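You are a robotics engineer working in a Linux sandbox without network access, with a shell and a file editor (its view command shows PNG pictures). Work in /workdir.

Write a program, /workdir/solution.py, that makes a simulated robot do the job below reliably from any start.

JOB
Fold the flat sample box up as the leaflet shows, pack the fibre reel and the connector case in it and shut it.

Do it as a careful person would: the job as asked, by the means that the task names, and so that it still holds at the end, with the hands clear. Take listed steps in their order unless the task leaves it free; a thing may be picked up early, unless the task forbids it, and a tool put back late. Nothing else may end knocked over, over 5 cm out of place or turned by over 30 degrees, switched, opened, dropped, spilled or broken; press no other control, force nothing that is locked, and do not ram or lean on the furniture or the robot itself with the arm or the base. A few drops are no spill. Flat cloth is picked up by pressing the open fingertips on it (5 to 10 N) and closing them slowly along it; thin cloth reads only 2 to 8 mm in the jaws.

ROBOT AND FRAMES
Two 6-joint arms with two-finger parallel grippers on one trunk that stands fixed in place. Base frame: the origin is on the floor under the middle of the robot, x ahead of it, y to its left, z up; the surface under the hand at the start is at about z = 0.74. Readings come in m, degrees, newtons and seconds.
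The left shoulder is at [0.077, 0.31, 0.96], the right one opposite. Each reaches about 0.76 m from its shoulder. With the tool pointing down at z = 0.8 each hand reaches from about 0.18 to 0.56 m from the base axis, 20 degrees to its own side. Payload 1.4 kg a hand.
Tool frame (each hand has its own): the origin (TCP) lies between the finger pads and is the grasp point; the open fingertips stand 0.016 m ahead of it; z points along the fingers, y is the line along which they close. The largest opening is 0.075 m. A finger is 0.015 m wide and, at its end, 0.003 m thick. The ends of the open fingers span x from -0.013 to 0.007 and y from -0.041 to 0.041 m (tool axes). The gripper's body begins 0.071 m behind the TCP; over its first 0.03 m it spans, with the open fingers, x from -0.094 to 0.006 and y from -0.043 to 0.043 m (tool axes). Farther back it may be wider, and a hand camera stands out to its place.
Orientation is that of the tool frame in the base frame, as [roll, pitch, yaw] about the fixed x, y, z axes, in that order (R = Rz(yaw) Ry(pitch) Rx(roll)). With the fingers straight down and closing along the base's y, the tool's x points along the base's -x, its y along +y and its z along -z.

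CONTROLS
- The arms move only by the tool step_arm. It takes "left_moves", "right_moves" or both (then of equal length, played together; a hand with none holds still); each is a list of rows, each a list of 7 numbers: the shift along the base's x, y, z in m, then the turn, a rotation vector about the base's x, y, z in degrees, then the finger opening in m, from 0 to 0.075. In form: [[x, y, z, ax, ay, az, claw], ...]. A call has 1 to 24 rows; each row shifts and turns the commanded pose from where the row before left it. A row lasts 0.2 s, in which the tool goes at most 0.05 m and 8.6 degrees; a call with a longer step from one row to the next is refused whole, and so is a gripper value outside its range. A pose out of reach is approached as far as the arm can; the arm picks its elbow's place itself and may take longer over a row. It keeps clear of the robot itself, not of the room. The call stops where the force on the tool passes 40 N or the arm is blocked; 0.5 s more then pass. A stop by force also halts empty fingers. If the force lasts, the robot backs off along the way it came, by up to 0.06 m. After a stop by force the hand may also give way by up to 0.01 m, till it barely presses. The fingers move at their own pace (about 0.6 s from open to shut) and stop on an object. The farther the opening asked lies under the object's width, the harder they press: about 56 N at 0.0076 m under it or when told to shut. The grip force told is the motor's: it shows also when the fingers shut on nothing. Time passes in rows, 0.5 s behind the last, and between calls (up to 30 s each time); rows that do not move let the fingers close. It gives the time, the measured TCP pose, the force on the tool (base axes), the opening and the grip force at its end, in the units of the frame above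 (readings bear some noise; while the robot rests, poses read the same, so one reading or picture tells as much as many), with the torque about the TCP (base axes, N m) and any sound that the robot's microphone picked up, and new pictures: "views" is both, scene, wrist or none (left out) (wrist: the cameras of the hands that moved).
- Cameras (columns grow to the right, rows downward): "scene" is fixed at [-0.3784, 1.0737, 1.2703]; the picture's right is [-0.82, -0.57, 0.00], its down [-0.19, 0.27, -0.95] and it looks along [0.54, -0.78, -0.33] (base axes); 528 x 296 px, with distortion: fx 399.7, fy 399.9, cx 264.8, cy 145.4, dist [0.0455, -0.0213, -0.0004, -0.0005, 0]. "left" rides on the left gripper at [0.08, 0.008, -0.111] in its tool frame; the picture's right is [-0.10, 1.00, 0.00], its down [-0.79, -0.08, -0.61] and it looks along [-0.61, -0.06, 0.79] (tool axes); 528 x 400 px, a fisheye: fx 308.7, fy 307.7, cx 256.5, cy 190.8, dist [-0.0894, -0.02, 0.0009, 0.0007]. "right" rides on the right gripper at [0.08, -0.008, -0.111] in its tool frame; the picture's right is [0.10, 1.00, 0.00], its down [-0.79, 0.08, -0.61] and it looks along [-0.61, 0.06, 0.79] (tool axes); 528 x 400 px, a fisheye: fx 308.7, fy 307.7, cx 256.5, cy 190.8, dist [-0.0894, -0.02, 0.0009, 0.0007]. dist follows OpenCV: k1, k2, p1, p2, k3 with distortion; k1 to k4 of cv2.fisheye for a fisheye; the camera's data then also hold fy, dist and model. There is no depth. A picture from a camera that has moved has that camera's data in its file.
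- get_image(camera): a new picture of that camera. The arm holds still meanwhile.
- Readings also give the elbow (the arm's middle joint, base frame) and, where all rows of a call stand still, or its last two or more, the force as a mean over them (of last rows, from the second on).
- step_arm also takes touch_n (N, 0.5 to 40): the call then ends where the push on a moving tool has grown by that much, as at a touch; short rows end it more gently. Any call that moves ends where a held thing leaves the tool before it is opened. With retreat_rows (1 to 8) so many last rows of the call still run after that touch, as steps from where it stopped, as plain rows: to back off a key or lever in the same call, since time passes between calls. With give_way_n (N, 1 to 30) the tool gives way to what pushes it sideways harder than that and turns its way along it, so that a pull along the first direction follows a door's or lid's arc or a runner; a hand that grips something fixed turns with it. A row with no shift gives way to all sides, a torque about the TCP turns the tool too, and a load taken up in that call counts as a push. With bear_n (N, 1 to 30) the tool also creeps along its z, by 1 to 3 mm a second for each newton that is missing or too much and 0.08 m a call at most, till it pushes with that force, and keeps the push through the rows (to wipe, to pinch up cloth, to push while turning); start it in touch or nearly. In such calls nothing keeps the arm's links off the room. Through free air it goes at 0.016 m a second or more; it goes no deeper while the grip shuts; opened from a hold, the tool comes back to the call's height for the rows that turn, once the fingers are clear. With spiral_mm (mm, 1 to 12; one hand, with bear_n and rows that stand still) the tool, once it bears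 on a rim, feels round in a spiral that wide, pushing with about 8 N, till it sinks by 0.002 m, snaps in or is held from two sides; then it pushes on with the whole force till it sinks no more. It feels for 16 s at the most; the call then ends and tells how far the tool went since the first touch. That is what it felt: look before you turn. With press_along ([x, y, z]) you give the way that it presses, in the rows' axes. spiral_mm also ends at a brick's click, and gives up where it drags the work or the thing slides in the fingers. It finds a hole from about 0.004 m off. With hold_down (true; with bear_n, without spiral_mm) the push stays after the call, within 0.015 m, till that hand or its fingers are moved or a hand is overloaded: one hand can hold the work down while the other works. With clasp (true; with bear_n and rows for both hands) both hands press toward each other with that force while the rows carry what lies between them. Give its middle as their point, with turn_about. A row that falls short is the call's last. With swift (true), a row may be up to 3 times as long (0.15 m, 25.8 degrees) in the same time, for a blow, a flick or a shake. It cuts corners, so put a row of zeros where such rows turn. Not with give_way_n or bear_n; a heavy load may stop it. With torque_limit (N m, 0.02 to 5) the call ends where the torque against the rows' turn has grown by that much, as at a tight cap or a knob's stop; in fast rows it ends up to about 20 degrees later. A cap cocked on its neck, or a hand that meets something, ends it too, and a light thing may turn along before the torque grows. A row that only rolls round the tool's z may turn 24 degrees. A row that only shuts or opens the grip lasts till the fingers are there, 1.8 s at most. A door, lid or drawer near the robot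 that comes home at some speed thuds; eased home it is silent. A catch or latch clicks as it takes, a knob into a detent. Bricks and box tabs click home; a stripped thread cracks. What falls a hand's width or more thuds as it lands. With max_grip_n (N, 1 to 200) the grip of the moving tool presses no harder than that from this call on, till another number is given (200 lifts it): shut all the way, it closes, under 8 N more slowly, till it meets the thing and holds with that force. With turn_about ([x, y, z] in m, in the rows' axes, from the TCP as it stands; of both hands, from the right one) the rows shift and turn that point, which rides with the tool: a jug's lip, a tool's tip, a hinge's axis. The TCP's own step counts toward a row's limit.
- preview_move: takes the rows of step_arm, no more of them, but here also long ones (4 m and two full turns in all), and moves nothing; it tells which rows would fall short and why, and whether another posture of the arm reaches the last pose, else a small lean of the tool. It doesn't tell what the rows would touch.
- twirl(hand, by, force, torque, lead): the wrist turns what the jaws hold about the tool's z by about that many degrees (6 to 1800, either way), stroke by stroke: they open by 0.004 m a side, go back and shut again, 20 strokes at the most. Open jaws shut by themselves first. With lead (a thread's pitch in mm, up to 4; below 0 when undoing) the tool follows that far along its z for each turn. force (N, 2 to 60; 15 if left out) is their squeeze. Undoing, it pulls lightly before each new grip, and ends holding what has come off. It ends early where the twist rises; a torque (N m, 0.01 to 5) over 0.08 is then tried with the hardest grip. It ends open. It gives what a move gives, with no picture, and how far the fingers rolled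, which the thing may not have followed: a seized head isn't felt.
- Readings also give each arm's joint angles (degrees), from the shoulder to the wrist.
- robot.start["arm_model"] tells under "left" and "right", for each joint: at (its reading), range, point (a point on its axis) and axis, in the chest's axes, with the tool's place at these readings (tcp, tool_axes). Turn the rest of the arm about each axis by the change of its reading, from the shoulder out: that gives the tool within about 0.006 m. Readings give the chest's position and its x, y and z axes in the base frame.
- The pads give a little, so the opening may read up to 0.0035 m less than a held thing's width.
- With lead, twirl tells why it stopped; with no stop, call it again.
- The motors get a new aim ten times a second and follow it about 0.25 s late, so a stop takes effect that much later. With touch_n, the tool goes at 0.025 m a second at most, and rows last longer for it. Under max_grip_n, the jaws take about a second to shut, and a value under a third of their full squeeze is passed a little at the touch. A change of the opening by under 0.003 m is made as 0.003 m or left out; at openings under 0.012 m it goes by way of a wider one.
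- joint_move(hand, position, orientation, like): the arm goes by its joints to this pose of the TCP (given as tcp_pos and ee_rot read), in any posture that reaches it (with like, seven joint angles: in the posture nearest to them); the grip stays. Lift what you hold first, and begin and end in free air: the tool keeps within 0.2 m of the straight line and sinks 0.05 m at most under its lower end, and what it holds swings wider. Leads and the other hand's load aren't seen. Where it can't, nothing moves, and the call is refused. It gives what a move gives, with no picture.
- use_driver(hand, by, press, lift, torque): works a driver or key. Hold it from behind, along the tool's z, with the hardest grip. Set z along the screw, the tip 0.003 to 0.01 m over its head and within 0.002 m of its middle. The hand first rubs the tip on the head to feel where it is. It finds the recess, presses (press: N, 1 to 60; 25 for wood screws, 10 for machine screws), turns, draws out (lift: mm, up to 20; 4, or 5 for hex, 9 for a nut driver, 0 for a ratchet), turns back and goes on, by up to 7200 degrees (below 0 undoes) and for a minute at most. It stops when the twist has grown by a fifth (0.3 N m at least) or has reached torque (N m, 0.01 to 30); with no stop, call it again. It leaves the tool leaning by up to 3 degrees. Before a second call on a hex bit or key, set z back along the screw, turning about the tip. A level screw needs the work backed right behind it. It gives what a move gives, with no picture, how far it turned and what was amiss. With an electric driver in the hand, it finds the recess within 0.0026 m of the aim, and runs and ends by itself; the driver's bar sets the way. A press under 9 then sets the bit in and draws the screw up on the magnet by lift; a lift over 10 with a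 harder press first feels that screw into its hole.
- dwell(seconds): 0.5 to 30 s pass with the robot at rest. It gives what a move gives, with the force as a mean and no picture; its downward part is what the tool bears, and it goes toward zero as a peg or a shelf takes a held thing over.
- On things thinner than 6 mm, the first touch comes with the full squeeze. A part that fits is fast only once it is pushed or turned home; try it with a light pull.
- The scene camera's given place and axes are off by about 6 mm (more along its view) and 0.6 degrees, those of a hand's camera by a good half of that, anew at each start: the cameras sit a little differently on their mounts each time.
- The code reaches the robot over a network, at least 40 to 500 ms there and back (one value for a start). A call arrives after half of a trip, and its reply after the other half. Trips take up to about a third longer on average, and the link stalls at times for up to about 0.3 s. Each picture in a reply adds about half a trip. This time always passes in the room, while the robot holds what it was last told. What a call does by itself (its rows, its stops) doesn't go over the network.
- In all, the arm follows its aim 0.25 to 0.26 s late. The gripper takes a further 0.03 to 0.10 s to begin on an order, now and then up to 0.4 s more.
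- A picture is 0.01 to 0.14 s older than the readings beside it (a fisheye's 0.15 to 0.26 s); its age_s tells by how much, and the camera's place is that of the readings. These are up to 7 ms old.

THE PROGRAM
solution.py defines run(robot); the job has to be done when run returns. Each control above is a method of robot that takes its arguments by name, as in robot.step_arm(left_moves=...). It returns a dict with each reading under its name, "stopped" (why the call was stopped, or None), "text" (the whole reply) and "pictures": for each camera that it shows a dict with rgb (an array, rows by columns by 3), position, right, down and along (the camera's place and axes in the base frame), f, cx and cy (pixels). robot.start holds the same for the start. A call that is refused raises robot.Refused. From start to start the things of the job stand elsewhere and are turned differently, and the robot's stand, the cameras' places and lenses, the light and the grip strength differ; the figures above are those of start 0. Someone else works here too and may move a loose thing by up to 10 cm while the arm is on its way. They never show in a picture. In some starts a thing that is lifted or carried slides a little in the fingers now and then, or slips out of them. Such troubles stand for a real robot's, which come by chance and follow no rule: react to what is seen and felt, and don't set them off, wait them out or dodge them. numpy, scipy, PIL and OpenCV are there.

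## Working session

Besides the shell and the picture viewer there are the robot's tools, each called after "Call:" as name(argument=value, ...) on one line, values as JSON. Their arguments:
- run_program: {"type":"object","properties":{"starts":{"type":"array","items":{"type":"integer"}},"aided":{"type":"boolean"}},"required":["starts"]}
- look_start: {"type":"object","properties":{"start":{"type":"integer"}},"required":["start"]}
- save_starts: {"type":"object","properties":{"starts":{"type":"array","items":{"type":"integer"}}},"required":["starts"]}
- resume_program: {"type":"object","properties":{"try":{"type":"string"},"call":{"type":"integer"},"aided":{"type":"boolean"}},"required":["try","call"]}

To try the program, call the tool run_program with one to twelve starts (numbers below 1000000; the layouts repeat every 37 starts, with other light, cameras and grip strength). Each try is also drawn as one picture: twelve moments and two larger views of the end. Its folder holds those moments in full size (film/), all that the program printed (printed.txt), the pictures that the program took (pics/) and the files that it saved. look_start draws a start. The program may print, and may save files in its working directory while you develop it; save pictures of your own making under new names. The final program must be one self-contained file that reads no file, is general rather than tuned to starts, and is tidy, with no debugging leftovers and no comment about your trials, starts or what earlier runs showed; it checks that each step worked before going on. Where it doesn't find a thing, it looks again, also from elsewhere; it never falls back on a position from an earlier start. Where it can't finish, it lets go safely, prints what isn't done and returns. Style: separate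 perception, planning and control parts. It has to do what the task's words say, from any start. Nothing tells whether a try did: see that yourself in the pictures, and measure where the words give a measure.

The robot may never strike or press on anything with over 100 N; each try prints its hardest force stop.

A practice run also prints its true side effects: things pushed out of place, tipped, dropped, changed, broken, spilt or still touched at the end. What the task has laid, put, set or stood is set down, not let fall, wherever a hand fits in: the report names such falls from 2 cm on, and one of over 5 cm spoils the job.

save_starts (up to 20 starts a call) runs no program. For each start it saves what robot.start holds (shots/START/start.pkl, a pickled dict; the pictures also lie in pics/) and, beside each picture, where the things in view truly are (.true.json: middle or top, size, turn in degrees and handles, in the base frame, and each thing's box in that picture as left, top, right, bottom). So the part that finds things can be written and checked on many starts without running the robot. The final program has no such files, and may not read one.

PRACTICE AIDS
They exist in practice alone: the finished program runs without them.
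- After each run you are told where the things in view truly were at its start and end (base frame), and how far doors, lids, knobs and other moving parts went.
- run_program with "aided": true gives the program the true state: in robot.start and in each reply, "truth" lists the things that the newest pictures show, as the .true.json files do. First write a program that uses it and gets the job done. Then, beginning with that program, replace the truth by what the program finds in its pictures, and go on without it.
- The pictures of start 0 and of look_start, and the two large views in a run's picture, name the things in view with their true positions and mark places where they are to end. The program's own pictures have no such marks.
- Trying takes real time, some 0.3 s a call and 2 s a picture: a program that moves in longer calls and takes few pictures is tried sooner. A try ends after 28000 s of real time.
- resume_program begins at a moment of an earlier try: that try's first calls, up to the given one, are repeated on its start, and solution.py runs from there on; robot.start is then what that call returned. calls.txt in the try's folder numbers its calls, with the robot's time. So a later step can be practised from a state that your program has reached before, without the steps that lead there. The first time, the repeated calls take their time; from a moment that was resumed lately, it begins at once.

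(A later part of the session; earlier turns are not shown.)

```bash
cd /workdir; cat src/70_act.py src/80_job.py
```

```text
# ---------------------------------------------------------------------------
# Control: the moves of the job
# ---------------------------------------------------------------------------

class Worker:
    """Carries out what the planner has chosen."""

    def __init__(self, rig, planner):
        self.rig, self.planner = rig, planner
        self.hold = self.busy = None

    def go(self, hand, goal):
        """Through free air to a goal. The other hand makes way if it has to, and takes up its hold again."""
        rig, hold = self.rig, self.hold
        end = rig.joints(hand, goal.pose)
        width = rig.servos[hand].width if goal.width is None else goal.width
        for attempt in range(3):
            way, lack = self.planner.route(hand, end, width)
            if (attempt or lack > (0.015 if self.hold else 0.006)) and self.retire(other(hand)):
                way, lack = self.planner.route(hand, end, width)
            if lack < 0.025 and rig.play({hand: rig.swing(hand, way, width)}):
                rig.servos[hand].learn()
                if hold:
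                    with self.staying(hand):
                        self.press(hold)
                return
        raise Trouble(f"the {hand} hand has no free way")

    @contextmanager
    def staying(self, hand):
        """Meanwhile this hand does not make way."""
        before, self.busy = self.busy, hand
        try:
            yield
        finally:
            self.busy = before

    def rests(self, hand):
        return norm(self.rig.aim(hand)[:3, 3] - rest_pose(hand)[:3, 3]) < 0.02

    def retire(self, hand):
        """Send a hand to its place of rest; tells whether it went."""
        if hand == self.busy or self.rests(hand):
            return False
        if self.hold and self.hold.hand == hand:
            self.let_go()
        for _ in range(3):
            if not self.rests(hand):
                way, _ = self.planner.route(hand, self.rig.joints(hand, rest_pose(hand)), self.rig.servos[hand].width)
                self.rig.play({hand: self.rig.swing(hand, way, self.rig.servos[hand].width)})
        return True

    def make_way(self, option):
        """Send the other hand off if it stands where an option is to be carried out."""
        reach = self.planner.reach(option.hand, option.keys())
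        if reach.balls is not None and reach.leeway_to(self.planner.parked(other(option.hand))) < 0.012:
            self.retire(other(option.hand))

    def press(self, hold):
        if hold is self.hold:
            return
        self.let_go()
        self.make_way(hold)
        self.go(hold.hand, hold.goal(0.04 if hold.sprung.any() else 0.06, sprung=1))
        self.rig.move(hold.hand, hold.goal(0.008, sprung=1), hold.goal(sprung=1), hold.goal(), hold.pressing())
        self.hold = hold

    def let_go(self):
        if self.hold:
            hold, self.hold = self.hold, None
            hold.spot = np.r_[apply(self.rig.tool(hold.hand), hold.corner)[:2], hold.spot[2]]
            if hold.sprung.any():
                self.rig.move(hold.hand, hold.goal(), hold.goal(0.003, sprung=1), step=0.004)
                self.rig.move(hold.hand, hold.goal(0.04, sprung=1), step=0.012)
            else:
                self.rig.move(hold.hand, hold.goal(), hold.goal(0.065), step=0.012)

    def follow(self, hand, goals, met=0.7, **options):
        """One goal a row, while the holding hand meets a share of the force."""
        tracks = {hand: goals}
        if self.hold:
            tracks[self.hold.hand] = [self.hold.pressing(met * goal.wrench[:3]) for goal in goals]
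        return self.rig.play({name: [(self.rig.joints(name, goal.pose), goal.width, goal.wrench) for goal in track]
                              for name, track in tracks.items()}, **options)

    def drive(self, stroke, rest, start, end, stride, tolerance=2.5):
        """Push a panel that rests at one angle to another, a stride at a time; the push grows while the panel
        lags. Returns the angle that it reached."""
        rig, hand, reached, share, drift = self.rig, stroke.hand, start, 1.0, 0.0
        plane = stroke.crease[:3, :3:2]
        for _ in range(int((end - start) / stride) + 4):
            aim = min(reached + stride, end)
            rows = int(np.radians(aim - reached) * stroke.length / 0.005) + 2
            inward = np.clip(stroke.STEER * drift, -2, 3)
            self.follow(hand, [stroke.pushing(angle, share * crease_strain(angle, rest)).plus(-inward * plane @ stroke.axes(angle)[0])
                               for angle in np.linspace(reached, aim, rows + 1)[1:]])
            reached, miss = stroke.progress(rig.tool(hand), aim)
            drift = (stroke.tip_of(rig.tool(hand)) - stroke.tip_of(stroke.pushing(reached).pose)) @ stroke.axes(reached)[0]
            self.note("drive", aim, reached, 1000 * drift, 10 * share)
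            if reached > end - tolerance or miss > 0.016:
                break
            lag = norm(stroke.pushing(aim).pose[:3, 3] - stroke.pushing(reached).pose[:3, 3]) * np.sign(aim - reached)
            onward = plane @ stroke.axes(reached)[1]
            missing = 0.7 * lag * stiffness(hand, rig.servos[hand].q, onward)
            share = np.clip(share + np.clip(missing / stroke.moment * stroke.length, -0.3, 0.35), 0.3, 2.1)
        return reached

    def relax(self, stroke, rest, reached):
        """Go back along a stroke, so that the panel springs back gently."""
        rest = max(rest, springs_back(reached))
        back = rest - 0.008 / np.radians(stroke.length)
        rows = int(np.radians(reached - back) * stroke.length / 0.007) + 3
        self.follow(stroke.hand, [stroke.pushing(angle, 0.7 * crease_strain(angle, rest))
                                  for angle in np.linspace(reached, back, rows + 1)[1:]])

    def rise(self, hand, height=0.06):
        self.rig.move(hand, Goal(frame(height * UP) @ self.rig.aim(hand)), step=0.012)

    def above(self, goal, height):
        return Goal(frame(height * UP) @ goal.pose, goal.width)

    def drag(self, drag):
        self.press(drag)
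        self.hold = None
        rows = int(norm(drag.shift) / 0.006) + 2
        self.follow(drag.hand, [drag.sliding(share) for share in np.r_[np.linspace(0, 1, rows), 1, 1]])
        self.hold = drag
        self.let_go()

    def carry(self, carry):
        rig, hand, first, last = self.rig, carry.hand, carry.poses[0], carry.poses[-1]
        self.let_go()
        self.make_way(carry)
        if self.take_wall(hand, carry.goal(first, 0, carry.opening)):
            rig.move(hand, *[carry.goal(pose, 0.003) for pose in carry.poses], carry.goal(last), degrees=2.5)
            rig.settle(hand, 0.002, 1)
        rig.grip(hand, carry.opening)
        self.rise(hand, 0.055)

    def prise(self, stroke):
        """Lift a flat panel by its edge. Returns the angle that it reached.

        The tips land beside the edge and push toward it while they are slowly relieved. So only the
        wrist yields, and they are still on the table when they meet the edge."""
        rig, hand, grip = self.rig, stroke.hand, stroke.GRIP
        beside = stroke.tip(0) - (0.007, 0)
        self.go(hand, stroke.goal(beside + (-0.003, 0.05)))
        rig.move(hand, stroke.goal(beside + (-0.001, 0.011)))
        rig.settle(hand, 0.003)
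        rig.move(hand, stroke.goal(beside), stroke.goal(beside - (0, 0.001), (0, -4)), step=0.003)
        landed = stroke.tip_of(rig.tool(hand))
        self.follow(hand, [stroke.goal(beside - (0, 0.001), (share * grip, -4)) for share in (0.4, 0.7, 1)]
                    + [stroke.goal(beside + (0, 0.0006 * row - 0.001), (grip, 0.6 * row - 4)) for row in range(6)], 0.4)
        shift = np.array([stroke.tip_of(rig.tool(hand))[0], landed[1] + 0.001]) - stroke.tip(0)
        self.note("land", 1000 * (landed - stroke.tip(0)), 1000 * (stroke.tip_of(rig.tool(hand)) - stroke.tip(0)))
        best, level = 0, shift * (1, 0)
        for angles in np.array_split(np.r_[0.3, 0.8, 1.5, np.linspace(2.5, stroke.TOP, 17)], 3):
            self.follow(hand, [stroke.goal(level + stroke.tip(angle), stroke.force(angle, grip, 0.82 * min(1, angle / 13)))
                               for angle in angles], 0.4)
            x, z = stroke.tip_of(rig.tool(hand)) - shift - stroke.offset()
            self.note("prise", angles[-1], np.degrees(np.arctan2(z, -x)), 1000 * (np.hypot(x, z) - stroke.length))
            if abs(np.hypot(x, z) - stroke.length) > 0.015:
                break
            best = np.degrees(np.arctan2(z, -x))
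        rest = springs_back(best)
        self.follow(hand, [stroke.goal(level + stroke.tip(angle), stroke.force(angle, grip * share, 0.6 * share))
                           for angle, share in zip(np.linspace(angles[-1], rest, 11)[1:], np.linspace(0.9, 0.3, 10))], 0.4)
        rig.move(hand, stroke.goal(level + stroke.tip(rest) + (-0.006, 0.001)),
                 stroke.goal(level + stroke.tip(rest) + (-0.018, 0.025)))
        return best

    def take_wall(self, hand, goal):
        """Grip a standing wall; tells whether there is one between the fingers."""
        self.go(hand, self.above(goal, 0.05))
        self.rig.move(hand, goal)
        self.rig.settle(hand)
        return self.rig.grasp(hand, 20) > 0.001

    def lift(self, stroke):
        """Get the fingers under the lid's edge and bend the lid so far that it stays well off the table."""
        rig, hand = self.rig, stroke.hand
        self.go(hand, stroke.goal(stroke.low(-0.025) + (0, 0.05)))
        rig.move(hand, stroke.goal(stroke.low(-0.016) + (0, 0.011)), stroke.goal(stroke.low(0.007) + (0, 0.009)))
        rig.settle(hand, 0.003)
        rig.move(hand, stroke.goal(stroke.low() + (0, 0.001)), stroke.anchored(), step=0.004)
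        self.relax(stroke, 0, self.drive(stroke, 0, stroke.start(), stroke.TOP, 20))
        clear = np.maximum(stroke.tip_of(rig.aim(hand)) - (0.022, 0), (-1, stroke.low()[1] + 0.008))
        rig.move(hand, stroke.goal(clear), stroke.goal(clear + (-0.008, 0.035)))

    def pinch(self, stroke, hold):
        """Take a panel by its edge and turn it up. While the jaws shut, the hand rises ahead of them."""
        rig, hand = self.rig, stroke.hand
        self.make_way(stroke)
        self.go(hand, self.above(stroke.fork(0.04), 0.04))
        rig.move(hand, stroke.fork(0.04), stroke.fork())
        rig.settle(hand)
        self.note("under")
        rig.move(hand, stroke.forked(stroke.start, 0.002, 0.004), step=0.004, max_grip_n=25)
        self.note("propped")
        goals = [stroke.forked(angle) for angle in np.linspace(stroke.start, stroke.aligned, 9)]
        widths = [goal.width if goal.width > 0.013 else 0.0 for goal in goals]
        self.follow(hand, [Goal(goal.pose, width) for goal, width in zip(goals + 3 * goals[-1:], widths[:1] + widths + [0, 0])])
        thickness = rig.width(hand)
        self.note("pinch", 10000 * thickness)
        if thickness > 0.001:
            self.let_go()
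            rig.move(hand, stroke.turned(0), step=0.005, degrees=2)
            if hold:
                with self.staying(hand):
                    self.press(hold)
            rig.move(hand, *[stroke.turned(share) for share in np.linspace(0, 1, 6)], degrees=4)
            self.note("pinch", 10000 * rig.width(hand))
            rig.move(hand, *[stroke.turned(share) for share in np.linspace(1, 0.3, 5)], degrees=5)
        rig.grip(hand, 0.03)
        rig.move(hand, Goal(rig.aim(hand) @ frame((0, 0, -0.04))), step=0.012)

    def note(self, *what):
        pass

    def sweep(self, stroke, start, end, seconds):
        """Lay a panel that stands ajar over to the angle `end`."""
        rig, hand = self.rig, stroke.hand
        low = -CARD / 2 + stroke.ahead((0, -1)) + 0.003
        under = np.maximum(stroke.tip(start - 3), (-1, low))
        self.go(hand, stroke.goal((under[0] - 0.016, stroke.length + 0.025)))
        rig.move(hand, stroke.goal(under - (0.013, 0)))
        rig.settle(hand)
        rig.move(hand, stroke.goal(under), step=0.004)
        self.crease(stroke, start, start - 3, end, 17, seconds)
        self.rise(hand, 0.045)

    def crease(self, stroke, rest, start, end, stride, seconds):
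        """Bend a panel to the angle `end`, keep it there a while and let it spring back."""
        reached = self.drive(stroke, rest, start, end, stride)
        if seconds:
            self.rig.robot.dwell(seconds=seconds)
        self.relax(stroke, rest, reached)

    def tuck(self, stroke, start, end, seconds):
        """Lead an ear from its angle round to the angle `end`."""
        rig, hand = self.rig, stroke.hand
        self.go(hand, self.above(stroke.ready(start), 0.055))
        rig.move(hand, stroke.ready(start), stroke.pushing(start - 14, 0))
        rig.settle(hand)
        self.crease(stroke, start, start - 14, end, 45, seconds)
        self.rise(hand, 0.055)

    def roll(self, stroke, start):
        """Raise the front wall, roll the inner wall over the ears and squeeze it home."""
        rig, hand = self.rig, stroke.hand
        ready = stroke.pushing(start, 0)
        ready.pose = frame(-0.014 * stroke.crease[:3, 0]) @ ready.pose
        self.go(hand, self.above(ready, 0.05))
        rig.move(hand, ready)
        rig.settle(hand)
        rig.move(hand, stroke.pushing(start, 0), step=0.005)
        reached = self.drive(stroke, start, start, 95, 32, 8)
        reached = self.drive(stroke, start, reached, 185, 24, 5)
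        self.follow(hand, [stroke.pushing(angle) for angle in np.r_[np.arange(reached, 208, 4), 208]], max_grip_n=15)
        rig.clicks = 0
        for attempt in range(4):
            if attempt % 2 == 0:
                self.squeeze_home(stroke)
            rig.move(hand, stroke.astride(0.014, 0.016, (0, 3)), stroke.astride(0.014, 0.016), step=0.004)
            self.follow(hand, [stroke.seating(0)] * 5 + [stroke.seating(tilt) for tilt in np.linspace(0, stroke.SEAT, 8)]
                        + [stroke.seating(stroke.SEAT)] * 2, max_grip_n=22 + 4 * attempt)
            self.note("roll", 1000 * stroke.tip_of(rig.tool(hand)), 10000 * rig.width(hand))
            if rig.clicks:
                break
            rig.move(hand, stroke.astride(0.014, 0.02, tilt=stroke.SEAT), stroke.astride(0.014, 0.018))
        rig.move(hand, stroke.astride(0.016, 0.026, tilt=stroke.SEAT), stroke.astride(0.03, 0.026),
                 stroke.astride(0.07, 0.026))
        self.note("roll")
        return rig.clicks > 0

    def squeeze_home(self, stroke):
        """Go down to the floor astride the half-rolled wall and squeeze its edge over the slots."""
        rig, hand = self.rig, stroke.hand
        for press in (12, 15, 18):
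            top = max(stroke.tip_of(rig.tool(hand))[1], 0.003)
            self.follow(hand, [stroke.astride(0.003 + (top - 0.003) * (1 - share), 0.029 + 0.2 * (top - 0.003) * (1 - share),
                                              (1.5, 5 * (1 - share) - press)) for share in np.r_[np.linspace(0, 1, 8), 1]])
            self.note("roll", 1000 * stroke.tip_of(rig.tool(hand)), 10000 * rig.width(hand))
            if stroke.tip_of(rig.tool(hand))[1] < 0.007:
                break
        self.follow(hand, [stroke.astride(0.002, 0.029, (1, -press)) for press in (8, 4, 1, 0)])
        self.follow(hand, [Goal(stroke.astride(0.003, width).pose, 0.0) for width in (0.024, 0.019, 0.014, *[0.01] * 5)],
                    max_grip_n=30)
        self.note("roll", 1000 * stroke.tip_of(rig.tool(hand)), 10000 * rig.width(hand))

    def raise_back(self, stroke):
        """Bring the fingertips to the lid's hinge and push the back wall upright."""
        rig, hand = self.rig, stroke.hand
        self.go(hand, Goal(frame(0.04 * UP - 0.02 * stroke.crease[:3, 0]) @ stroke.ready().pose, 0.0))
        rig.move(hand, stroke.ready())
        rig.settle(hand, 0.003)
        if stroke.low:
            rig.move(hand, stroke.lifting(stroke.rest), step=0.005)
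            self.follow(hand, [stroke.lifting(angle) for angle in np.r_[np.arange(stroke.rest, stroke.roomy, 3), stroke.roomy]])
            self.note("close", 1000 * (stroke.tip_of(rig.tool(hand)) - stroke.tip_of(rig.aim(hand))))
            self.follow(hand, [stroke.sliding(radius) for radius in np.linspace(stroke.LID - stroke.depth, stroke.NEAR, 15)])
            for drag in (1.2, 2, 3):
                short = stroke.tip_of(rig.tool(hand)) - stroke.tip_of(rig.aim(hand))
                self.note("close", 1000 * short)
                if short @ stroke.axes(stroke.roomy)[0] < 0.005:
                    break
                self.follow(hand, [stroke.sliding(stroke.NEAR, drag)] * 3)
        else:
            rig.move(hand, stroke.pushing(stroke.start, 0), step=0.005)
        return self.drive(stroke, stroke.box.angle("back") - 12, stroke.start, 91, 15)

    def release_back(self, stroke):
        """Let the back wall spring back gently."""
        self.follow(stroke.hand, [stroke.pushing(angle, share) for angle, share in
                                  zip(np.linspace(90, 50, 8), np.linspace(0.7, 0, 8))])
        away = Goal(frame(-0.025 * stroke.crease[:3, 0]) @ stroke.pushing(50).pose)
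        self.rig.move(stroke.hand, away, Goal(frame(0.04 * UP - 0.04 * stroke.crease[:3, 0]) @ away.pose))

    def shut_lid(self, stroke):
        """With the back wall upright, stroke the lid down and press it home. The holding hand leaves on the way."""
        rig, hand = self.rig, stroke.hand
        for radii in np.array_split(np.arange(stroke.NEAR, 0.062, 0.003), 3):
            self.follow(hand, [stroke.stroking(radius) for radius in radii])
            self.note("close", 1000 * radii[-1], 1000 * (stroke.tip_of(rig.tool(hand)) - stroke.tip_of(rig.aim(hand))))
        with self.staying(hand):
            self.retire(other(hand))
        self.follow(hand, [stroke.stroking(radius) for radius in np.arange(0.062, 0.121, 0.005)])
        self.note("close", 1000 * stroke.tip_of(rig.tool(hand)))
        last = stroke.stroking(0.12)
        for press in (6, 11, 16):
            rig.move(hand, Goal(last.pose, 0.0, press * last.pose[:3, 2]))
            self.note("close", press, 1000 * stroke.tip_of(rig.tool(hand)))
        rig.move(hand, Goal(last.pose))
        self.rise(hand, 0.02)
        self.note("close")
        self.rise(hand, 0.06)
# ---------------------------------------------------------------------------
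# The job
# ---------------------------------------------------------------------------

class Job:
    def __init__(self, rig, room, box):
        self.rig = rig
        self.planner = Planner(rig, room, box)
        self.tactics = Tactics(self.planner)
        self.worker = Worker(rig, self.planner)

    @property
    def box(self):
        return self.planner.box

    def expect(self, folds):
        self.planner.box = self.box.folded(folds)

    def position(self, steps, focus):
        """Move the box until it lies well for some steps."""
        for _ in range(3):
            worth, move = self.tactics.place_for(self.box, steps, focus)
            self.worker.note("position", 1000 * worth, move)
            if move is None:
                return
            if isinstance(move, Carry):
                self.worker.carry(move)
                self.planner.box = self.box.at(move.poses[-1])
            else:
                self.worker.drag(move)
                self.planner.box = self.box.at(frame(move.shift) @ self.box.pose)
            self.observe()
            if self.tactics.worth(self.box, steps, worth - 0.004) > worth - 0.004:
                return

    def planned(self, method, name):
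        plan = method(self.box, name, self.worker.hold)
        self.worker.note("plan", name, 1000 * plan.worth, plan.stroke, plan.hold, plan.rock)
        if plan.worth < -0.03:
            raise Trouble(f"the hands cannot get at the {kind(name)}")
        return plan

    def ready(self, method, name):
        """Plan a stroke and put the holding hand in place."""
        plan = self.planned(method, name)
        self.worker.press(plan.hold)
        return plan.stroke

    def lid_ajar(self, least):
        """Bend the lid's crease a little, so that the blank rocks and its edges can be got under."""
        for _ in range(5):
            if self.box.angle("lid") >= least:
                return
            if self.box.angle("lid") < 3.5:
                self.position([(self.tactics.prise, "lid"), (self.tactics.lift, "lid")], (0, 0.2))
                self.expect({"lid": springs_back(self.worker.prise(self.ready(self.tactics.prise, "lid")))})
            else:
                self.position([(self.tactics.lift, "lid")], (0, 0.2))
                self.worker.lift(self.ready(self.tactics.lift, "lid"))
                self.expect({"lid": 28})
            self.observe("lid")
        raise Trouble("the lid cannot be lifted")

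    def ajar(self, name, least, focus):
        """Bend a flat panel so far that it stays off the table."""
        for _ in range(4):
            if self.box.angle(name) >= least:
                return
            self.lid_ajar(15)
            self.position([(self.tactics.pinch, name)], focus)
            plan = self.planned(self.tactics.pinch, name)
            self.worker.let_go()
            if plan.rock:
                level = self.box
                self.worker.press(plan.rock)
                self.planner.box = level.sagged()
                self.observe("lid", rocked=True)
                plan.stroke.rocking = self.box.rocked().pose @ inv(level.pose)
            self.worker.pinch(plan.stroke, plan.hold)
            self.expect({name: 48})
            self.observe(name)
        if self.box.angle(name) < least:
            raise Trouble(f"the {kind(name)} cannot be lifted")

    def fold_over(self, name, focus, low, high, end, seconds=0):
        """Crease a panel until it comes to rest between two angles."""
        self.position([(self.tactics.sweep, name)], focus)
        for _ in range(3):
            self.worker.sweep(self.ready(self.tactics.sweep, name), self.box.angle(name), end, seconds)
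            self.expect({name: (low + high) / 2})
            self.observe(name)
            if self.box.angle(name) >= low:
                break
            end = min(174, end + ((low + high) / 2 - self.box.angle(name)) / 0.85)

    def square(self, name, least):
        """Set a side upright again that has been pushed outward."""
        if self.box.angle(name) < least:
            self.position([(self.tactics.square, name)], (name[1] * 0.06, 0))
            self.worker.carry(self.planned(self.tactics.square, name).stroke)
            self.expect({name: 80})
            self.observe(name)

    def tuck_ear(self, name, low, high, end, seconds=0):
        for _ in range(3):
            if self.box.angle(name) >= low:
                return
            self.position([(self.tactics.tuck, name)], (name[1] * 0.06, -0.07 if name[0] == "front ear" else 0.07))
            self.square(("side", name[1]), 72)
            self.worker.tuck(self.ready(self.tactics.tuck, name), self.box.angle(name), end, seconds)
            self.expect({name: (low + high) / 2})
            self.observe(name)
            end = min(174, end + 8)

    def roll_front(self):
        self.position([(self.tactics.roll, "front")], (0, -0.06))
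        self.worker.roll(self.ready(self.tactics.roll, "front"), self.box.angle("front") + 0.5 * self.box.angle("rim"))
        self.expect({"front": 90, "rim": 90, "inner": 90})
        self.observe("front")

    def raise_back(self):
        self.position([(self.tactics.raise_lid, "back")], (0, 0.09))
        stroke = self.ready(self.tactics.raise_lid, "back")
        self.worker.raise_back(stroke)
        self.worker.release_back(stroke)
        self.expect({"back": 46, "lid": 30})
        self.observe("back")

    def shut(self):
        self.position([(self.tactics.shut_lid, "back")], (0, 0.03))
        stroke = self.ready(self.tactics.shut_lid, "back")
        self.worker.raise_back(stroke)
        self.worker.shut_lid(stroke)
        self.expect({"back": 90, "lid": 90})
        self.observe("back")

    def transfer(self, name, targets):
        item = self.planner.items[name]
        ranking = []
        for hand in HANDS:
            grasps = [Transfer(hand, item, grasp, item.pose, cost) for grasp, cost in Transfer.grasps(item)]
            grasps = [entry[1] for entry in self.planner.ranked(hand, grasps, None, [name])[:8] if entry[0] > -0.02]
            options = [Transfer(hand, item, each.grasp, target, each.cost + cost)
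                       for each in grasps for target, cost in targets]
            ranking += self.planner.ranked(hand, options, None, [name])[:1]
        worth, move, _ = max(ranking, key=lambda entry: entry[0])
        self.worker.note("transfer", name, 1000 * worth, move.hand, move.target[:3, 3])
        rig, hand = self.rig, move.hand
        self.worker.let_go()
        self.worker.make_way(move)
        self.worker.go(hand, move.goal(item.pose, OPEN, 0.05))
        rig.move(hand, move.goal(item.pose, OPEN))
        rig.settle(hand)
        rig.grasp(hand, 15)
        height = 0.012 if move.target[2, 3] < TABLE_Z + 0.001 else 0.062
        rig.move(hand, move.goal(item.pose, 0, height), move.goal(move.target, 0, height),
                 move.goal(move.target, 0, 0.006), step=0.012, degrees=4)
        rig.settle(hand)
        rig.move(hand, move.goal(move.target, 0, -0.001), step=0.003)
        rig.grip(hand, move.loose)
        self.worker.rise(hand, 0.06)
        item.pose = move.target
```

```bash
cd /workdir; cat src/62_ways.py src/64_steps.py
```

```text
CREASE_MOMENT = 1.25    # N m for each metre of crease

# kind of panel: reach from crease to edge, length of crease, places along it, places of the holding hand
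FOLDS = {
    "side": (0.043, 0.146, (-0.04, 0, 0.03), (0.06, 0.085), (-0.045, 0, 0.045)),
    "wing": (0.035, 0.132, (-0.012, 0.015, 0.04), (0.055, 0.08), (-0.025, 0.005, 0.04)),
    "flap": (0.035, 0.157, (-0.045, 0, 0.045), (0.055, 0.07), (-0.045, 0, 0.045)),
    "front": (0.0915, 0.174, (-0.015, 0.015), (0.06, 0.085), (-0.045, 0, 0.045)),
    "lid": (0.178, 0.164, (-0.035, 0, 0.035), (0.018,), (-0.035, 0, 0.035)),
    "back": (0.221, 0.173, (-0.04, 0, 0.04), (0.03, 0.06), (-0.045, 0, 0.045)),
}


def kind(name):
    return name[0] if isinstance(name, tuple) else name


class Hold:
    """Shut fingers that press a spot of the card onto the table. Until then the spot stands off by `sprung`."""

    FINE = 0.0001

    def __init__(self, hand, spot, rotation, press, cost=0.0):
        self.hand, self.spot, self.rotation, self.press, self.cost = hand, spot, rotation, press, cost
        self.corner = lowest_corner(rotation)
        self.sprung = np.zeros(3)

    def goal(self, height=0.0, force=(0, 0, 0), sprung=0.0):
        point = self.spot + height * UP + sprung * self.sprung
        return Goal(placed(point, self.rotation, self.corner), 0.0, force, self.corner)

    def pressing(self, against=(0, 0, 0)):
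        """Press, and meet the level part of a force that the other hand puts on the card."""
        along = self.rotation[:, 2] * 0.3 * self.press * max(0, 1 - norm(against) / 3)
        return self.goal(0, (along - against) * (1, 1, 0) - self.press * UP)

    def keys(self):
        return [self.pressing()]

    @classmethod
    def options(cls, hand, spots, press):
        s = 1 if hand == "left" else -1
        for spot, direction, angle, camera in product(spots, (75, 105, 135), (12, 27, 40), (-90, 90, 180)):
            yield cls(hand, spot, tilted(s * direction, angle, s * (direction + camera)), press, 0.0001 * angle)


class Drag(Hold):
    """Fingers that press on the card and slide it over the table."""

    def __init__(self, hand, spot, rotation, shift, cost=0.0):
        super().__init__(hand, spot, rotation, 8.0, cost)
        self.shift = shift

    def sliding(self, share):
        force = self.press * (0.55 * self.shift / norm(self.shift) - UP)
        pose = placed(self.spot + share * self.shift, self.rotation, self.corner)
        return Goal(pose, 0.0, force, self.corner)

    def keys(self):
        return [self.sliding(0), self.sliding(1)]

    @classmethod
    def options(cls, hand, spots, shift):
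        s = 1 if hand == "left" else -1
        for (rank, spot), angle, camera in product(enumerate(spots), (3, 15), (90, 135, 180, 225)):
            rotation = tilted(np.degrees(np.arctan2(0.3 * s - spot[1], 0.06 - spot[0])), angle, s * camera)
            yield cls(hand, spot, rotation, shift, 0.0002 * angle + 0.003 * rank)


class Carry:
    """Fingers that take a standing wall by its faces and lead the box to another pose."""

    FINE = 0.0002

    def __init__(self, hand, grasp, opening, poses, cost=0.0):
        self.hand, self.grasp, self.opening, self.poses, self.cost = hand, grasp, opening, poses, cost

    def goal(self, pose, height=0.0, width=0.0):
        return Goal(frame(height * UP) @ pose @ self.grasp, width)

    def keys(self):
        return ([self.goal(self.poses[0], 0, self.opening)]
                + [self.goal(pose, 0, 0.03) for pose in self.poses[::max(1, len(self.poses) // 3)][1:] + self.poses[-1:]])

    @classmethod
    def options(cls, hand, box, wall, poses):
        opening = min(OPEN, 0.024 + 2 * WALL * abs(np.cos(np.radians(box.angle(wall)))))
        for along, camera, lean in product((0, -0.04, 0.04), (90, -90), (0, -18, 18)):
            grasp = box.crease(wall, along) @ placed((0.003 * (wall == "front"), 0, 0.02), ry(2) @ stance(camera, lean))
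            yield cls(hand, inv(box.pose) @ grasp, opening, poses, 0.0002 * abs(lean) + 0.02 * abs(along))


class Stroke:
    """The way of the fingertips round a crease, in the crease's frame; angles are the panel's."""

    FINE, STEER = 0.0005, 0
    MIDDLE = np.array([0.001, 0, TIP])

    def __init__(self, hand, crease, length, moment, camera, tilt, lean, cost=0.0):
        self.hand, self.crease, self.length, self.moment, self.cost = hand, crease, length, moment, cost
        self.camera, self.tilt, self.lean = camera, tilt, lean

    def rotation(self, angle):
        return ry(-self.tilt) @ stance(self.camera, self.lean)

    def ahead(self, direction, angle=0):
        """How far the shut fingertips reach from their middle in a direction."""
        along = self.rotation(angle)[::2].T @ direction
        return abs(along[:2]) @ (0.006, 0.003)

    def goal(self, tip, force=(0, 0), angle=0):
        pose = self.crease @ placed((tip[0], 0, tip[1]), self.rotation(angle), self.MIDDLE)
        return Goal(pose, 0.0, self.crease[:3, :3] @ (force[0], 0, force[1]))

    def tip_of(self, tool):
        return apply(inv(self.crease) @ tool, self.MIDDLE)[::2]

    @staticmethod
    def axes(angle):
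        """Directions out along the panel and round the crease."""
        cosine, sine = np.cos(np.radians(angle)), np.sin(np.radians(angle))
        return np.array([-cosine, sine]), np.array([sine, cosine])

    def behind(self, angle, radius):
        """Where the fingertips are when they push on the panel's outer face."""
        out, onward = self.axes(angle)
        return radius * out - (CARD / 2 + self.ahead(onward, angle)) * onward

    def progress(self, tool, near):
        """The angle, near a guess, that the stroke has come to, and how far the tool is off its way there."""
        angles = near + np.arange(-40, 25, 0.5)
        misses = [norm(self.tip_of(self.pushing(angle).pose) - self.tip_of(tool)) for angle in angles]
        return angles[np.argmin(misses)], min(misses)

    def force(self, angle, inward, share=1.0):
        out, onward = self.axes(angle)
        return share * self.moment / self.length * onward - inward * out


class Prise(Stroke):
    """Upright fingertips bear on the cut edge of a long flat panel and lift it by friction."""

    TOP, GRIP = 26, 6.5

    def offset(self):
        return np.array([-self.ahead((1, 0)), self.ahead((0, -1))])

    def tip(self, angle):
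        out, onward = self.axes(angle)
        return self.length * out - CARD / 2 * onward + self.offset()

    def keys(self):
        return [self.goal(self.tip(0) - (0.012, 0)), self.goal(self.tip(14), self.force(14, self.GRIP, 1.2)),
                self.goal(self.tip(self.TOP), self.force(self.TOP, self.GRIP, 0.82))]

    @classmethod
    def options(cls, hand, crease, length, moment):
        for camera in (90, -90):
            yield cls(hand, crease, length, moment, camera, -1, 0)


class Lift(Stroke):
    """Slanting fingers stand on the table under a panel's edge and lift the edge that lies on them."""

    INSIDE, LYING, TOP = 0.014, 0.012, 60

    def low(self, inside=INSIDE):
        """The tips on the table, so far inside the edge of the flat panel."""
        return np.array([inside - self.length - self.ahead((1, 0)), self.ahead((0, -1)) - CARD / 2])

    def anchored(self):
        goal = self.goal(self.low() - (0, 0.001))
        return Goal(goal.pose, 0.0, 3 * goal.pose[:3, 2])

    def start(self):
        """About the angle of the panel when its edge lies on the fingers and its crease on the table."""
        return np.degrees(self.LYING / self.length)

    def tip(self, angle):
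        return self.low() + self.length * (self.axes(angle)[0] - self.axes(self.start())[0])

    def pushing(self, angle, share=1.0):
        inward = np.interp(angle + self.tilt, (45, 90), (1.1, 0.5)) * self.moment / self.length
        return self.goal(self.tip(angle), self.force(angle, max(inward * min(share, 1.5), 0.3), share))

    def keys(self):
        return [self.goal(self.low(-0.022) + (0, 0.03)), self.anchored(),
                self.pushing(self.start() + 5), self.pushing(self.TOP)]

    @classmethod
    def options(cls, hand, crease, length, moment):
        for camera, tilt, lean in product((90, -90), (45, 35), (0, 15, -15)):
            yield cls(hand, crease, length, moment, camera, tilt, lean, 0.0002 * (45 - tilt + abs(lean)))


class Pinch(Stroke):
    """Slanting open fingers go round an edge that stands off the table, shut on it and turn its panel up.

    `rocking` is the motion by which the box has been tipped to get the edge off the table.
    The turn goes round the panel's crease, or round the next one, which lies `root` beyond it."""

    DEPTH = 0.017

    def __init__(self, *arguments, start, turn, root, rocking):
        super().__init__(*arguments)
        self.start, self.turn, self.root, self.rocking = start, turn, root, rocking
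        self.aligned = 90 - self.tilt

    def forked(self, angle, below=0.0, above=0.0, short=0.0):
        """The lower finger at the edge and the upper fingertip on the panel, or with these gaps, or short of it."""
        (up, across), (out, onward) = self.axes(self.aligned), self.axes(angle)
        slant = np.radians(max(self.aligned - angle, 0))
        width = min(self.DEPTH * np.tan(slant) + CARD / np.cos(slant) + below + above, OPEN)
        tip = self.length * out - CARD / 2 * onward - self.DEPTH * up + (width / 2 - below) * across - (short, 0)
        return Goal(self.rocking @ self.goal(tip).pose, width)

    def fork(self, short=0.0):
        return self.forked(self.start, 0.008, 0.028, short)

    def turned(self, share):
        pivot = self.crease @ frame((self.root, 0, 0))
        pose = inv(self.rocking) @ self.forked(self.aligned).pose
        return Goal(frame(0.002 * UP) @ pivot @ frame((0, 0, 0), ry(share * self.turn)) @ inv(pivot) @ pose, 0.0)

    def keys(self):
        return [self.fork(0.04), self.fork(), self.forked(self.aligned), self.turned(0), self.turned(1)]

    @classmethod
    def options(cls, hand, crease, length, **details):
        for camera, tilt, lean, end in product((90, -90), (45, 35), (0, 17, -17), (105, 85)):
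            yield cls(hand, crease, length, 0, camera, tilt, lean, 0.0001 * (45 - tilt + abs(lean) + (105 - end) / 2),
                      turn=end + tilt - 90, **details)


class Sweep(Stroke):
    """The fingers reach under a lifted panel and lay it over, flat onto its parent."""

    STEER, depth = 350, 0.011

    def tip(self, angle):
        flush = 99 - self.tilt
        if angle >= flush:
            return self.behind(angle, self.length - self.depth)
        out, onward = self.axes(angle)
        up, forward = self.axes(flush)
        return self.length * out - CARD / 2 * onward - self.depth * up - self.ahead(forward) * forward

    def pushing(self, angle, share=1.0):
        return self.goal(self.tip(angle), self.force(angle - 6, 0, 1.08 * share * self.length / (self.length - self.depth)))

    def keys(self):
        return [self.pushing(45, 0), self.pushing(105), self.pushing(165)]

    @classmethod
    def options(cls, hand, crease, length, moment):
        for camera, tilt, lean in product((90, -90), (22, 33, 10), (0, 18, -18)):
            yield cls(hand, crease, length, moment, camera, tilt, lean, 0.0001 * (abs(22 - tilt) + abs(lean)))


class Tuck(Stroke):
    """The fingertips lead an ear round its upright crease. They push it low, to spare the side."""

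    def rotation(self, angle):
        down = -np.sign(self.crease[2, 1])
        upright = np.array([[1, 0, 0], [0, 0, down], [0, -down, 0]])
        tilt = np.interp(angle, (50, 135), (16, -11))
        return rx(down * tilt) @ rz(down * self.lean) @ ry(self.camera) @ upright

    def pushing(self, angle, share=1.0):
        return self.goal(self.behind(angle, self.length), self.force(angle, 0, share), angle)

    def ready(self, angle):
        return self.goal(self.behind(angle, self.length) - 0.024 * self.axes(angle)[1], angle=angle)

    def keys(self):
        return [self.ready(-30), self.pushing(90), self.pushing(160)]

    @classmethod
    def options(cls, hand, crease, length, moment):
        for camera, lean in product((0, -25, 25), (-3, -14, -25)):
            yield cls(hand, crease, length, moment, camera, 0, lean, 0.0001 * (abs(camera) + abs(lean + 12)))


class Roll(Stroke):
    """The inner finger of the open hand raises the front wall and rolls the inner wall over,
    while the outer finger backs the front wall. The angle is that of the inner wall."""

    RIM, RADIUS, DEPTH, THICK, SEAT = 0.0068, 0.029, 0.012, 0.009, 17

    def rotation(self, angle):
        return ry(-np.interp(angle, (200, 255), (self.tilt, 0))) @ stance(self.camera, self.lean)

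    def pushing(self, angle, share=1.0):
        wall = min(angle, 90)
        out, onward = self.axes(angle)
        rim = WALL * self.axes(wall)[0] + self.RIM * self.axes((wall + angle) / 2)[0]
        rotation = self.rotation(angle)
        across, up = ry(-np.interp(angle, (200, 255), (self.tilt, 0)))[::2, ::2].T
        if angle < 99 - self.tilt:
            tip = rim + (self.RADIUS + self.DEPTH) * out - self.DEPTH * self.axes(99 - self.tilt)[0]
        else:
            tip = rim + self.RADIUS * out
        pad = tip - CARD / 2 * onward - 0.003 * across * (across @ onward > 0)
        backing = pad[0] + CARD / 2 + np.interp(angle, (180, 215), (0.009, 0))
        width = 0.048 if angle < 180 else np.clip(backing / across[0], 0.0095, 0.048)
        middle = pad - across * width / 2
        lever = np.interp(angle, (80, 110), (self.length, self.RADIUS + self.RIM))
        push = self.moment / lever * onward - np.interp(angle, (30, 70, 120), (3, 1.5, 0)) * out
        if angle > 150:
            push = np.array([max(push[0], 0) + 1, push[1]])
        pose = self.crease @ placed((middle[0], 0, middle[1]), rotation, self.MIDDLE)
        return Goal(pose, width, share * self.crease[:3, :3] @ (push[0], 0, push[1]))

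    def astride(self, height, width, force=(0, 0), tilt=0):
        """The fingers on both sides of the rolled wall, the outer one at its face."""
        middle = self.crease @ frame((width / 2 - CARD / 2, 0, 0.028), ry(tilt))
        pose = middle @ placed((0, 0, height - 0.028), self.rotation(270), self.MIDDLE)
        return Goal(pose, width if width > self.THICK else 0.0, self.crease[:3, :3] @ (force[0], 0, force[1]))

    def seating(self, tilt):
        """Shut on the wall and leaning inward, the hand draws the inner wall down, and its tabs into their slots."""
        return self.astride(0.014, self.THICK, (0, -2), tilt)

    def keys(self):
        return [self.pushing(angle) for angle in (20, 90, 170)] + [self.astride(0.003, 0.029), self.seating(self.SEAT)]

    @classmethod
    def options(cls, hand, crease, length, moment):
        for camera, lean in product((90, -90), (0, 15, -15)):
            yield cls(hand, crease, length, moment, camera, 14, lean, 0.0002 * abs(lean))


class Close(Stroke):
    """The fingertips raise the back wall by the lid's hinge and then stroke forward along the lid, which shuts it.
< truncated lines 335-350 >
...5), (self.tilt, 12))) @ stance(self.camera, self.lean)

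    def on_lid(self, wall, lid, tip, push, pull):
        """A goal for angles of the back wall and of the lid from level; the tip is given from the lid's hinge."""
        out, onward = self.axes(lid)
        goal = self.goal(WALL * self.axes(wall)[0] + tip, push * (onward + pull * out), lid)
        goal.box = self.box.folded({"back": wall, "lid": lid - wall})
        return goal

    def lifting(self, lid):
        wall = np.interp(lid, (self.rest, self.roomy), (self.box.angle("back"), self.start))
        flush, push = 104 - self.tilt, 0.8 * self.moment / self.LID * np.clip((lid - self.rest) / 25, 0, 1)
        if lid >= flush:
            return self.on_lid(wall, lid, self.behind(lid, self.LID - self.depth), 1.3 * push, 0)
        up, forward = self.axes(flush)
        tip = self.LID * self.axes(lid)[0] - self.depth * up - (self.ahead(forward) + CARD / 2) * forward
        return self.on_lid(wall, lid, tip, push, np.interp(lid, (30, flush), (-0.6, 0)))

    def sliding(self, radius, drag=0.6):
        push = 0.55 * self.moment / max(radius, 0.045)
        return self.on_lid(self.start, self.roomy, self.behind(self.roomy, radius), push, -drag)

    def pushing(self, angle, share=1.0):
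        lid = max(self.roomy + 0.3 * (angle - self.start), angle + max(self.box.angle("lid"), 28) + 7)
        lever = self.NEAR + WALL * np.cos(np.radians(lid - angle))
        return self.on_lid(angle, lid, self.behind(lid, self.NEAR), share * self.moment / lever,
                           np.interp(lid - angle, (35, 60), (0.15, 0.4)))

    def stroking(self, radius):
        first = self.pushing(90).box.angle("lid")
        fold = np.interp(radius, (self.NEAR, 0.022, 0.04, 0.065, 0.09), (first, max(first, 52), 70, 85, 90))
        push = 1.1 * self.moment / (radius + WALL * np.cos(np.radians(fold))) + np.interp(radius, (0.06, 0.11), (0, 1.5))
        return self.on_lid(90, 90 + fold, self.behind(90 + fold, radius), push, 0.6)

    def ready(self):
        goal = self.lifting(self.rest) if self.low else self.pushing(self.start, 0)
        return Goal(frame(-0.02 * self.crease[:3, 0]) @ goal.pose, 0.0, box=self.box.folded({"lid": 90}))

    def keys(self):
        pushes = [self.pushing(angle) for angle in (self.start + 12, 90)]
        pushes[0].box = pushes[1].box
        return [self.ready()] + [self.lifting(self.roomy)] * int(self.low) + pushes + [self.stroking(0.06)] * self.shuts

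    @classmethod
    def options(cls, hand, crease, length, moment, **details):
        for camera, tilt, lean in product((90, -90), (45, 36), (0, 18, -18)):
            yield cls(hand, crease, length, moment, camera, tilt, lean, 0.0002 * (45 - tilt + abs(lean) / 2), **details)


class Transfer:
    """Fingers that take an item by its sides and set it down elsewhere."""

    FINE = 0.0002

    def __init__(self, hand, item, grasp, target, cost=0.0):
        self.hand, self.item, self.grasp, self.target, self.cost = hand, item, grasp, target, cost
        self.loose = item.size[1] + 0.012

    def goal(self, pose, width, height=0.0):
        return Goal(frame(height * UP) @ pose @ self.grasp, width)

    def keys(self):
        return [self.goal(self.item.pose, OPEN), self.goal(self.target, self.loose),
                self.goal(self.target, self.loose, 0.04)]

    @staticmethod
    def grasps(item):
        for camera, lean in product(range(0, 360, 30 if item.name == "reel" else 180), (0, 15, -15, 30, -28, 45)):
            yield placed((0, 0, 0.012), stance(camera, lean), (0, 0, 0.008)), 0.0001 * abs(lean)


GOOD = 0.012            # worth of a plan that needs no bettering


class Plan:
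    """A stroke of one hand, with the hold that the other hand keeps meanwhile."""

    def __init__(self, worth=-1.0, stroke=None, hold=None):
        self.worth, self.stroke, self.hold = worth, stroke, hold
        self.rock = None

    def spring(self, box):
        """Tell the holds on the lid how far it stands off the table until they press it."""
        for hold in (self.rock, self.hold):
            local = apply(inv(box.rocked().pose @ box.motions["lid"]), hold.spot) if hold else (0, 0)
            if local[1] > LID_Y:
                hold.sprung = box.on("lid", *local[:2]) - hold.spot
        return self


class Tactics:
    """Plans the steps of the folding: which hand does what, and where the box has to lie for it."""

    def __init__(self, planner):
        self.planner = planner

    def together(self, box, strokes, touched, spots, press, slack, present=None, hands=HANDS, held=("lid",)):
        """The best stroke and hold, by either hand; `slack` is how far aside the hold may be."""
        planner, best = self.planner, Plan()
        spots = [spot for spot in spots if spot[0] > planner.room.edge + 0.02]

        def cost(stroke, hold):
            return 0.3 * max(0, abs(apply(inv(stroke.crease), hold.spot)[1]) - slack)

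        for hand in hands:
            firsts = planner.ranked(hand, strokes(hand), box, touched)[:8]
            if firsts and 1.3 * firsts[0][0] > best.worth and firsts[0][0] > -0.02 and spots:
                seconds = planner.ranked(other(hand), Hold.options(other(hand), spots, press), box, held)[:30]
                if present and present.hand != hand:
                    seconds += [(worth + 0.004, *rest) for worth, *rest in planner.ranked(other(hand), [present], box, held)]
                best = max(best, Plan(*planner.best_pair(firsts, seconds, cost)), key=lambda plan: plan.worth)
        return best

    def level_stroke(self, way, box, name, touched, slack, present, spots=None, press=15.0, hands=HANDS, **details):
        length, width, alongs, levers, asides = FOLDS[kind(name)]
        spots = spots or [apply(box.crease(name, aside), (lever, 0, CARD / 2)) for lever in levers for aside in asides]

        def strokes(hand):
            return [option for along in alongs
                    for option in way.options(hand, box.crease(name, along), length, CREASE_MOMENT * width, **details)]

        return self.together(box, strokes, touched, spots, press, slack, present, hands)

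    def prise(self, box, name, present=None):
        plan = self.level_stroke(Prise, box, name, ["lid", "flap"], 0.015, present, press=14)
        if plan.stroke and apply(plan.stroke.crease, (-plan.stroke.length, 0, 0))[0] < self.planner.room.edge + 0.02:
            return Plan()
        return plan

    def lift(self, box, name, present=None):
        return self.level_stroke(Lift, box, name, ["lid", "flap"], 0.05, present)

    def pinch(self, box, name, present=None):
        """A pinch. A panel of the floor is first raised off the table by a press on the lid.
        The front wall is taken by the inner wall, and the floor is held while it is turned up."""
        length, _, alongs, levers, asides = FOLDS[kind(name)]
        panel, root, touched = ("inner", 0.0498, ["rim", "inner"]) if name == "front" else (name, 0, [])
        rocks = PANELS[name][0] == "floor"
        lying = box.sagged().rocked() if rocks else box

        def strokes(hand):
            return [option for along in alongs for option in Pinch.options(
                hand, box.crease(panel, along), length - root,
                start=box.angle(panel), root=root, rocking=lying.pose @ inv(box.pose))]

        if not rocks:
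            return max((Plan(*self.planner.ranked(hand, strokes(hand), box, [name, "lid"])[0][:2]) for hand in HANDS),
                       key=lambda plan: plan.worth)
        hands = ["right" if box.pose[1, 1] > 0 else "left"]
        spots = [lying.on("lid", x, y) for x in (-0.04, 0, 0.04) for y in (0.16, 0.19)]
        plan = self.together(box, strokes, [name] + touched, spots, 6, 1.0, None, hands)
        plan.rock, plan.hold = plan.hold, None
        if plan.stroke and root:
            hand, spots = plan.rock.hand, [box.point(x, y) for x in asides for y in (-0.01, 0.02)]
            beside = self.planner.reach(plan.stroke.hand, plan.stroke.keys()[3:], box, [name] + touched)
            worth, plan.hold, _ = self.planner.ranked(hand, Hold.options(hand, spots, 12), box, ["lid"], beside)[0]
            plan.worth = min(plan.worth, worth + 0.004)
        return plan.spring(box)

    @staticmethod
    def laid(box, name):
        """The box as it lies when the parent of a panel is pressed onto the table."""
        return box.sagged().rocked() if PANELS[name][0] == "lid" else box

    def sweep(self, box, name, present=None):
        touched = [name] + [child for child, panel in PANELS.items() if panel[0] == name]
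        return self.level_stroke(Sweep, self.laid(box, name), name, touched, 0.09, present).spring(box)

    def roll(self, box, name, present=None):
        spots = [box.point(x, y) for x in (-0.035, 0, 0.035) for y in (0.03, 0.05)]
        touched = ["front", "rim", "inner", ("front ear", 1), ("front ear", -1)]
        return self.level_stroke(Roll, box, name, touched, 0.06, present, spots, 12)

    def raise_lid(self, box, name, present=None):
        spots = [box.point(x, y) for x in (-0.035, 0, 0.035) for y in (-0.015, 0.01)]
        return self.lid_stroke(box, spots, [], 13, False, present)

    def shut_lid(self, box, name, present=None):
        spots = [box.point(x, -0.0745, 0.046) for x in (-0.04, 0, 0.04)]
        return self.lid_stroke(box, spots, FRONT_PARTS, 9, True, present)

    def lid_stroke(self, box, spots, held, press, shuts, present):
        _, width, alongs, _, _ = FOLDS["back"]

        def strokes(hand):
            return [option for along in alongs for option in Close.options(
                hand, box.crease("back", along), WALL + 0.005, CREASE_MOMENT * width, box=box, shuts=shuts)]

        raised = box.folded({"back": 90, "lid": 35})
        return self.together(raised, strokes, ["back", "lid", "flap"] + BACK_EARS + WINGS + SIDES, spots, press, 0.09, present, held=held)

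    def tuck(self, box, name, present=None):
        crease = box.folded({("side", name[1]): 85}).crease(name, -0.012 * name[1])
        spots = [box.point(x, y) for x in (-0.04, 0.04) for y in (-0.145, -0.04, 0.04, 0.1)]
        return self.together(box, lambda hand: Tuck.options(hand, crease, 0.04, CREASE_MOMENT * 0.038),
                             [name, ("side", name[1])], spots, 12, 1.0, present)

    def worth(self, box, steps, enough):
        """The worth of the poorest of some steps (planning method, panel), if it is above `enough`."""
        least = 1.0
        for method, name in steps:
            least = min(least, method(box, name).worth)
            if least <= enough:
                break
        return least

    def clearance(self, box):
        """How far the box keeps from the leaflet and the robot."""
        points = np.pad(box.corners(), ((0, 0), (0, 1)))
        gaps = [self.planner.room.leaflet_gap(points), gap_to_block(points, *BODY_BLOCKS[1])]
        high = points[points[:, 2] > TABLE_Z + 0.03]
        gaps += [gap_to_block(high, BODY_BLOCKS[0][0] - 0.03 * UP, BODY_BLOCKS[0][1])] if len(high) else []
        return min(gaps)

    def room_for(self, box):
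        """How far the box keeps from all things around and from falling off the table."""
        room, corners = self.planner.room, box.corners()
        gaps = [self.clearance(box), box.middle()[0] - room.edge - 0.03, room.end - corners[:, 1].max() + 0.1]
        return min(gaps + [item.gap_to_outline(corners) for item in self.planner.items.values()])

    def way_to(self, box, pose):
        """Poses of the box on its way to another pose."""
        middle = frame(apply(inv(box.pose), box.middle()) * (1, 1, 0))
        count = int(max(norm(pose[:3, 3] - box.pose[:3, 3]) / 0.02,
                        np.degrees(abs(wrap(heading(pose) - heading(box.pose)))) / 5)) + 2
        return [blend(box.pose @ middle, pose @ middle, t) @ inv(middle) for t in np.linspace(0, 1, count)]

    @staticmethod
    def walls(box):
        """The walls by which the box can be taken."""
        walls = [("side", s) for s in (1, -1) if 35 < box.angle(("side", s)) < 110]
        return walls + ["front"] * (box.angle("rim") + box.angle("inner") > 160)

    def mover(self, box, pose):
        """The best way to bring the box to a pose: by a standing wall if there is one, else by dragging."""
        planner, poses = self.planner, self.way_to(box, pose)
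        walls = self.walls(box)
        clear = min(self.room_for(box.at(on_way)) for on_way in poses)
        if clear < min(0.012, self.room_for(box) - 0.003):
            return -1.0, None
        ranking = []
        for hand in HANDS:
            if walls:
                options = [option for wall in walls for option in Carry.options(hand, box, wall, poses)]
            else:
                spots = [box.point(0, y) for y in (0.05, 0, 0.095)]
                spots = [spot for spot in spots if min(spot[0], spot[0] + pose[0, 3] - box.pose[0, 3]) > planner.room.edge + 0.02]
                options = Drag.options(hand, spots, pose[:3, 3] - box.pose[:3, 3])
            ranking += planner.ranked(hand, options, Box(box.pose))[:1]
        return max(ranking, key=lambda entry: entry[0], default=(-1.0, None))[:2]

    def square(self, box, name, present=None):
        """A grip on a wall that sets it upright."""
        ranking = [self.planner.ranked(hand, Carry.options(hand, box, name, [box.pose]), Box(box.pose))[0] for hand in HANDS]
        return Plan(*max(ranking, key=lambda entry: entry[0])[:2])

    def place_for(self, box, steps, focus):
        """Where the box should lie for some steps, as the move that brings it there (None to stay)."""
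        best = (self.worth(box, steps, -1) + 0.002 + min(0, self.room_for(box) - 0.01), None)
        yaw = heading(box.pose)
        yaws = [np.pi * round(yaw / np.pi) + np.radians(off) for off in (0, 22, -22, 45, -45)] if self.walls(box) else [yaw]
        poses = [on_table(x, y, yaw) @ frame((-focus[0], -focus[1], 0))
                 for yaw in yaws for x in np.arange(0.29, 0.5, 0.03) for y in (-0.12, -0.05, 0.02, 0.09, 0.16, 0.23)]

        def effort(pose):
            x, y, _ = apply(pose, (*focus, 0))
            return (0.01 * norm(pose[:3, 3] - box.pose[:3, 3]) + 0.02 * np.hypot(x - 0.38, 0.5 * (y - 0.02))
                    + 0.005 * abs(np.sin(heading(pose))))

        for pose in sorted(poses, key=effort):
            if best[0] > GOOD - effort(pose):
                break
            room = self.room_for(box.at(pose))
            if room > 0.012:
                loss = effort(pose) + 0.3 * max(0, 0.03 - room)
                worth = self.worth(box.at(pose), steps, best[0] + loss) - loss
                if worth > best[0]:
                    ease, move = self.mover(box, pose)
                    if min(worth, ease + 0.004) > best[0]:
                        best = (min(worth, ease + 0.004), move)
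        return best
```

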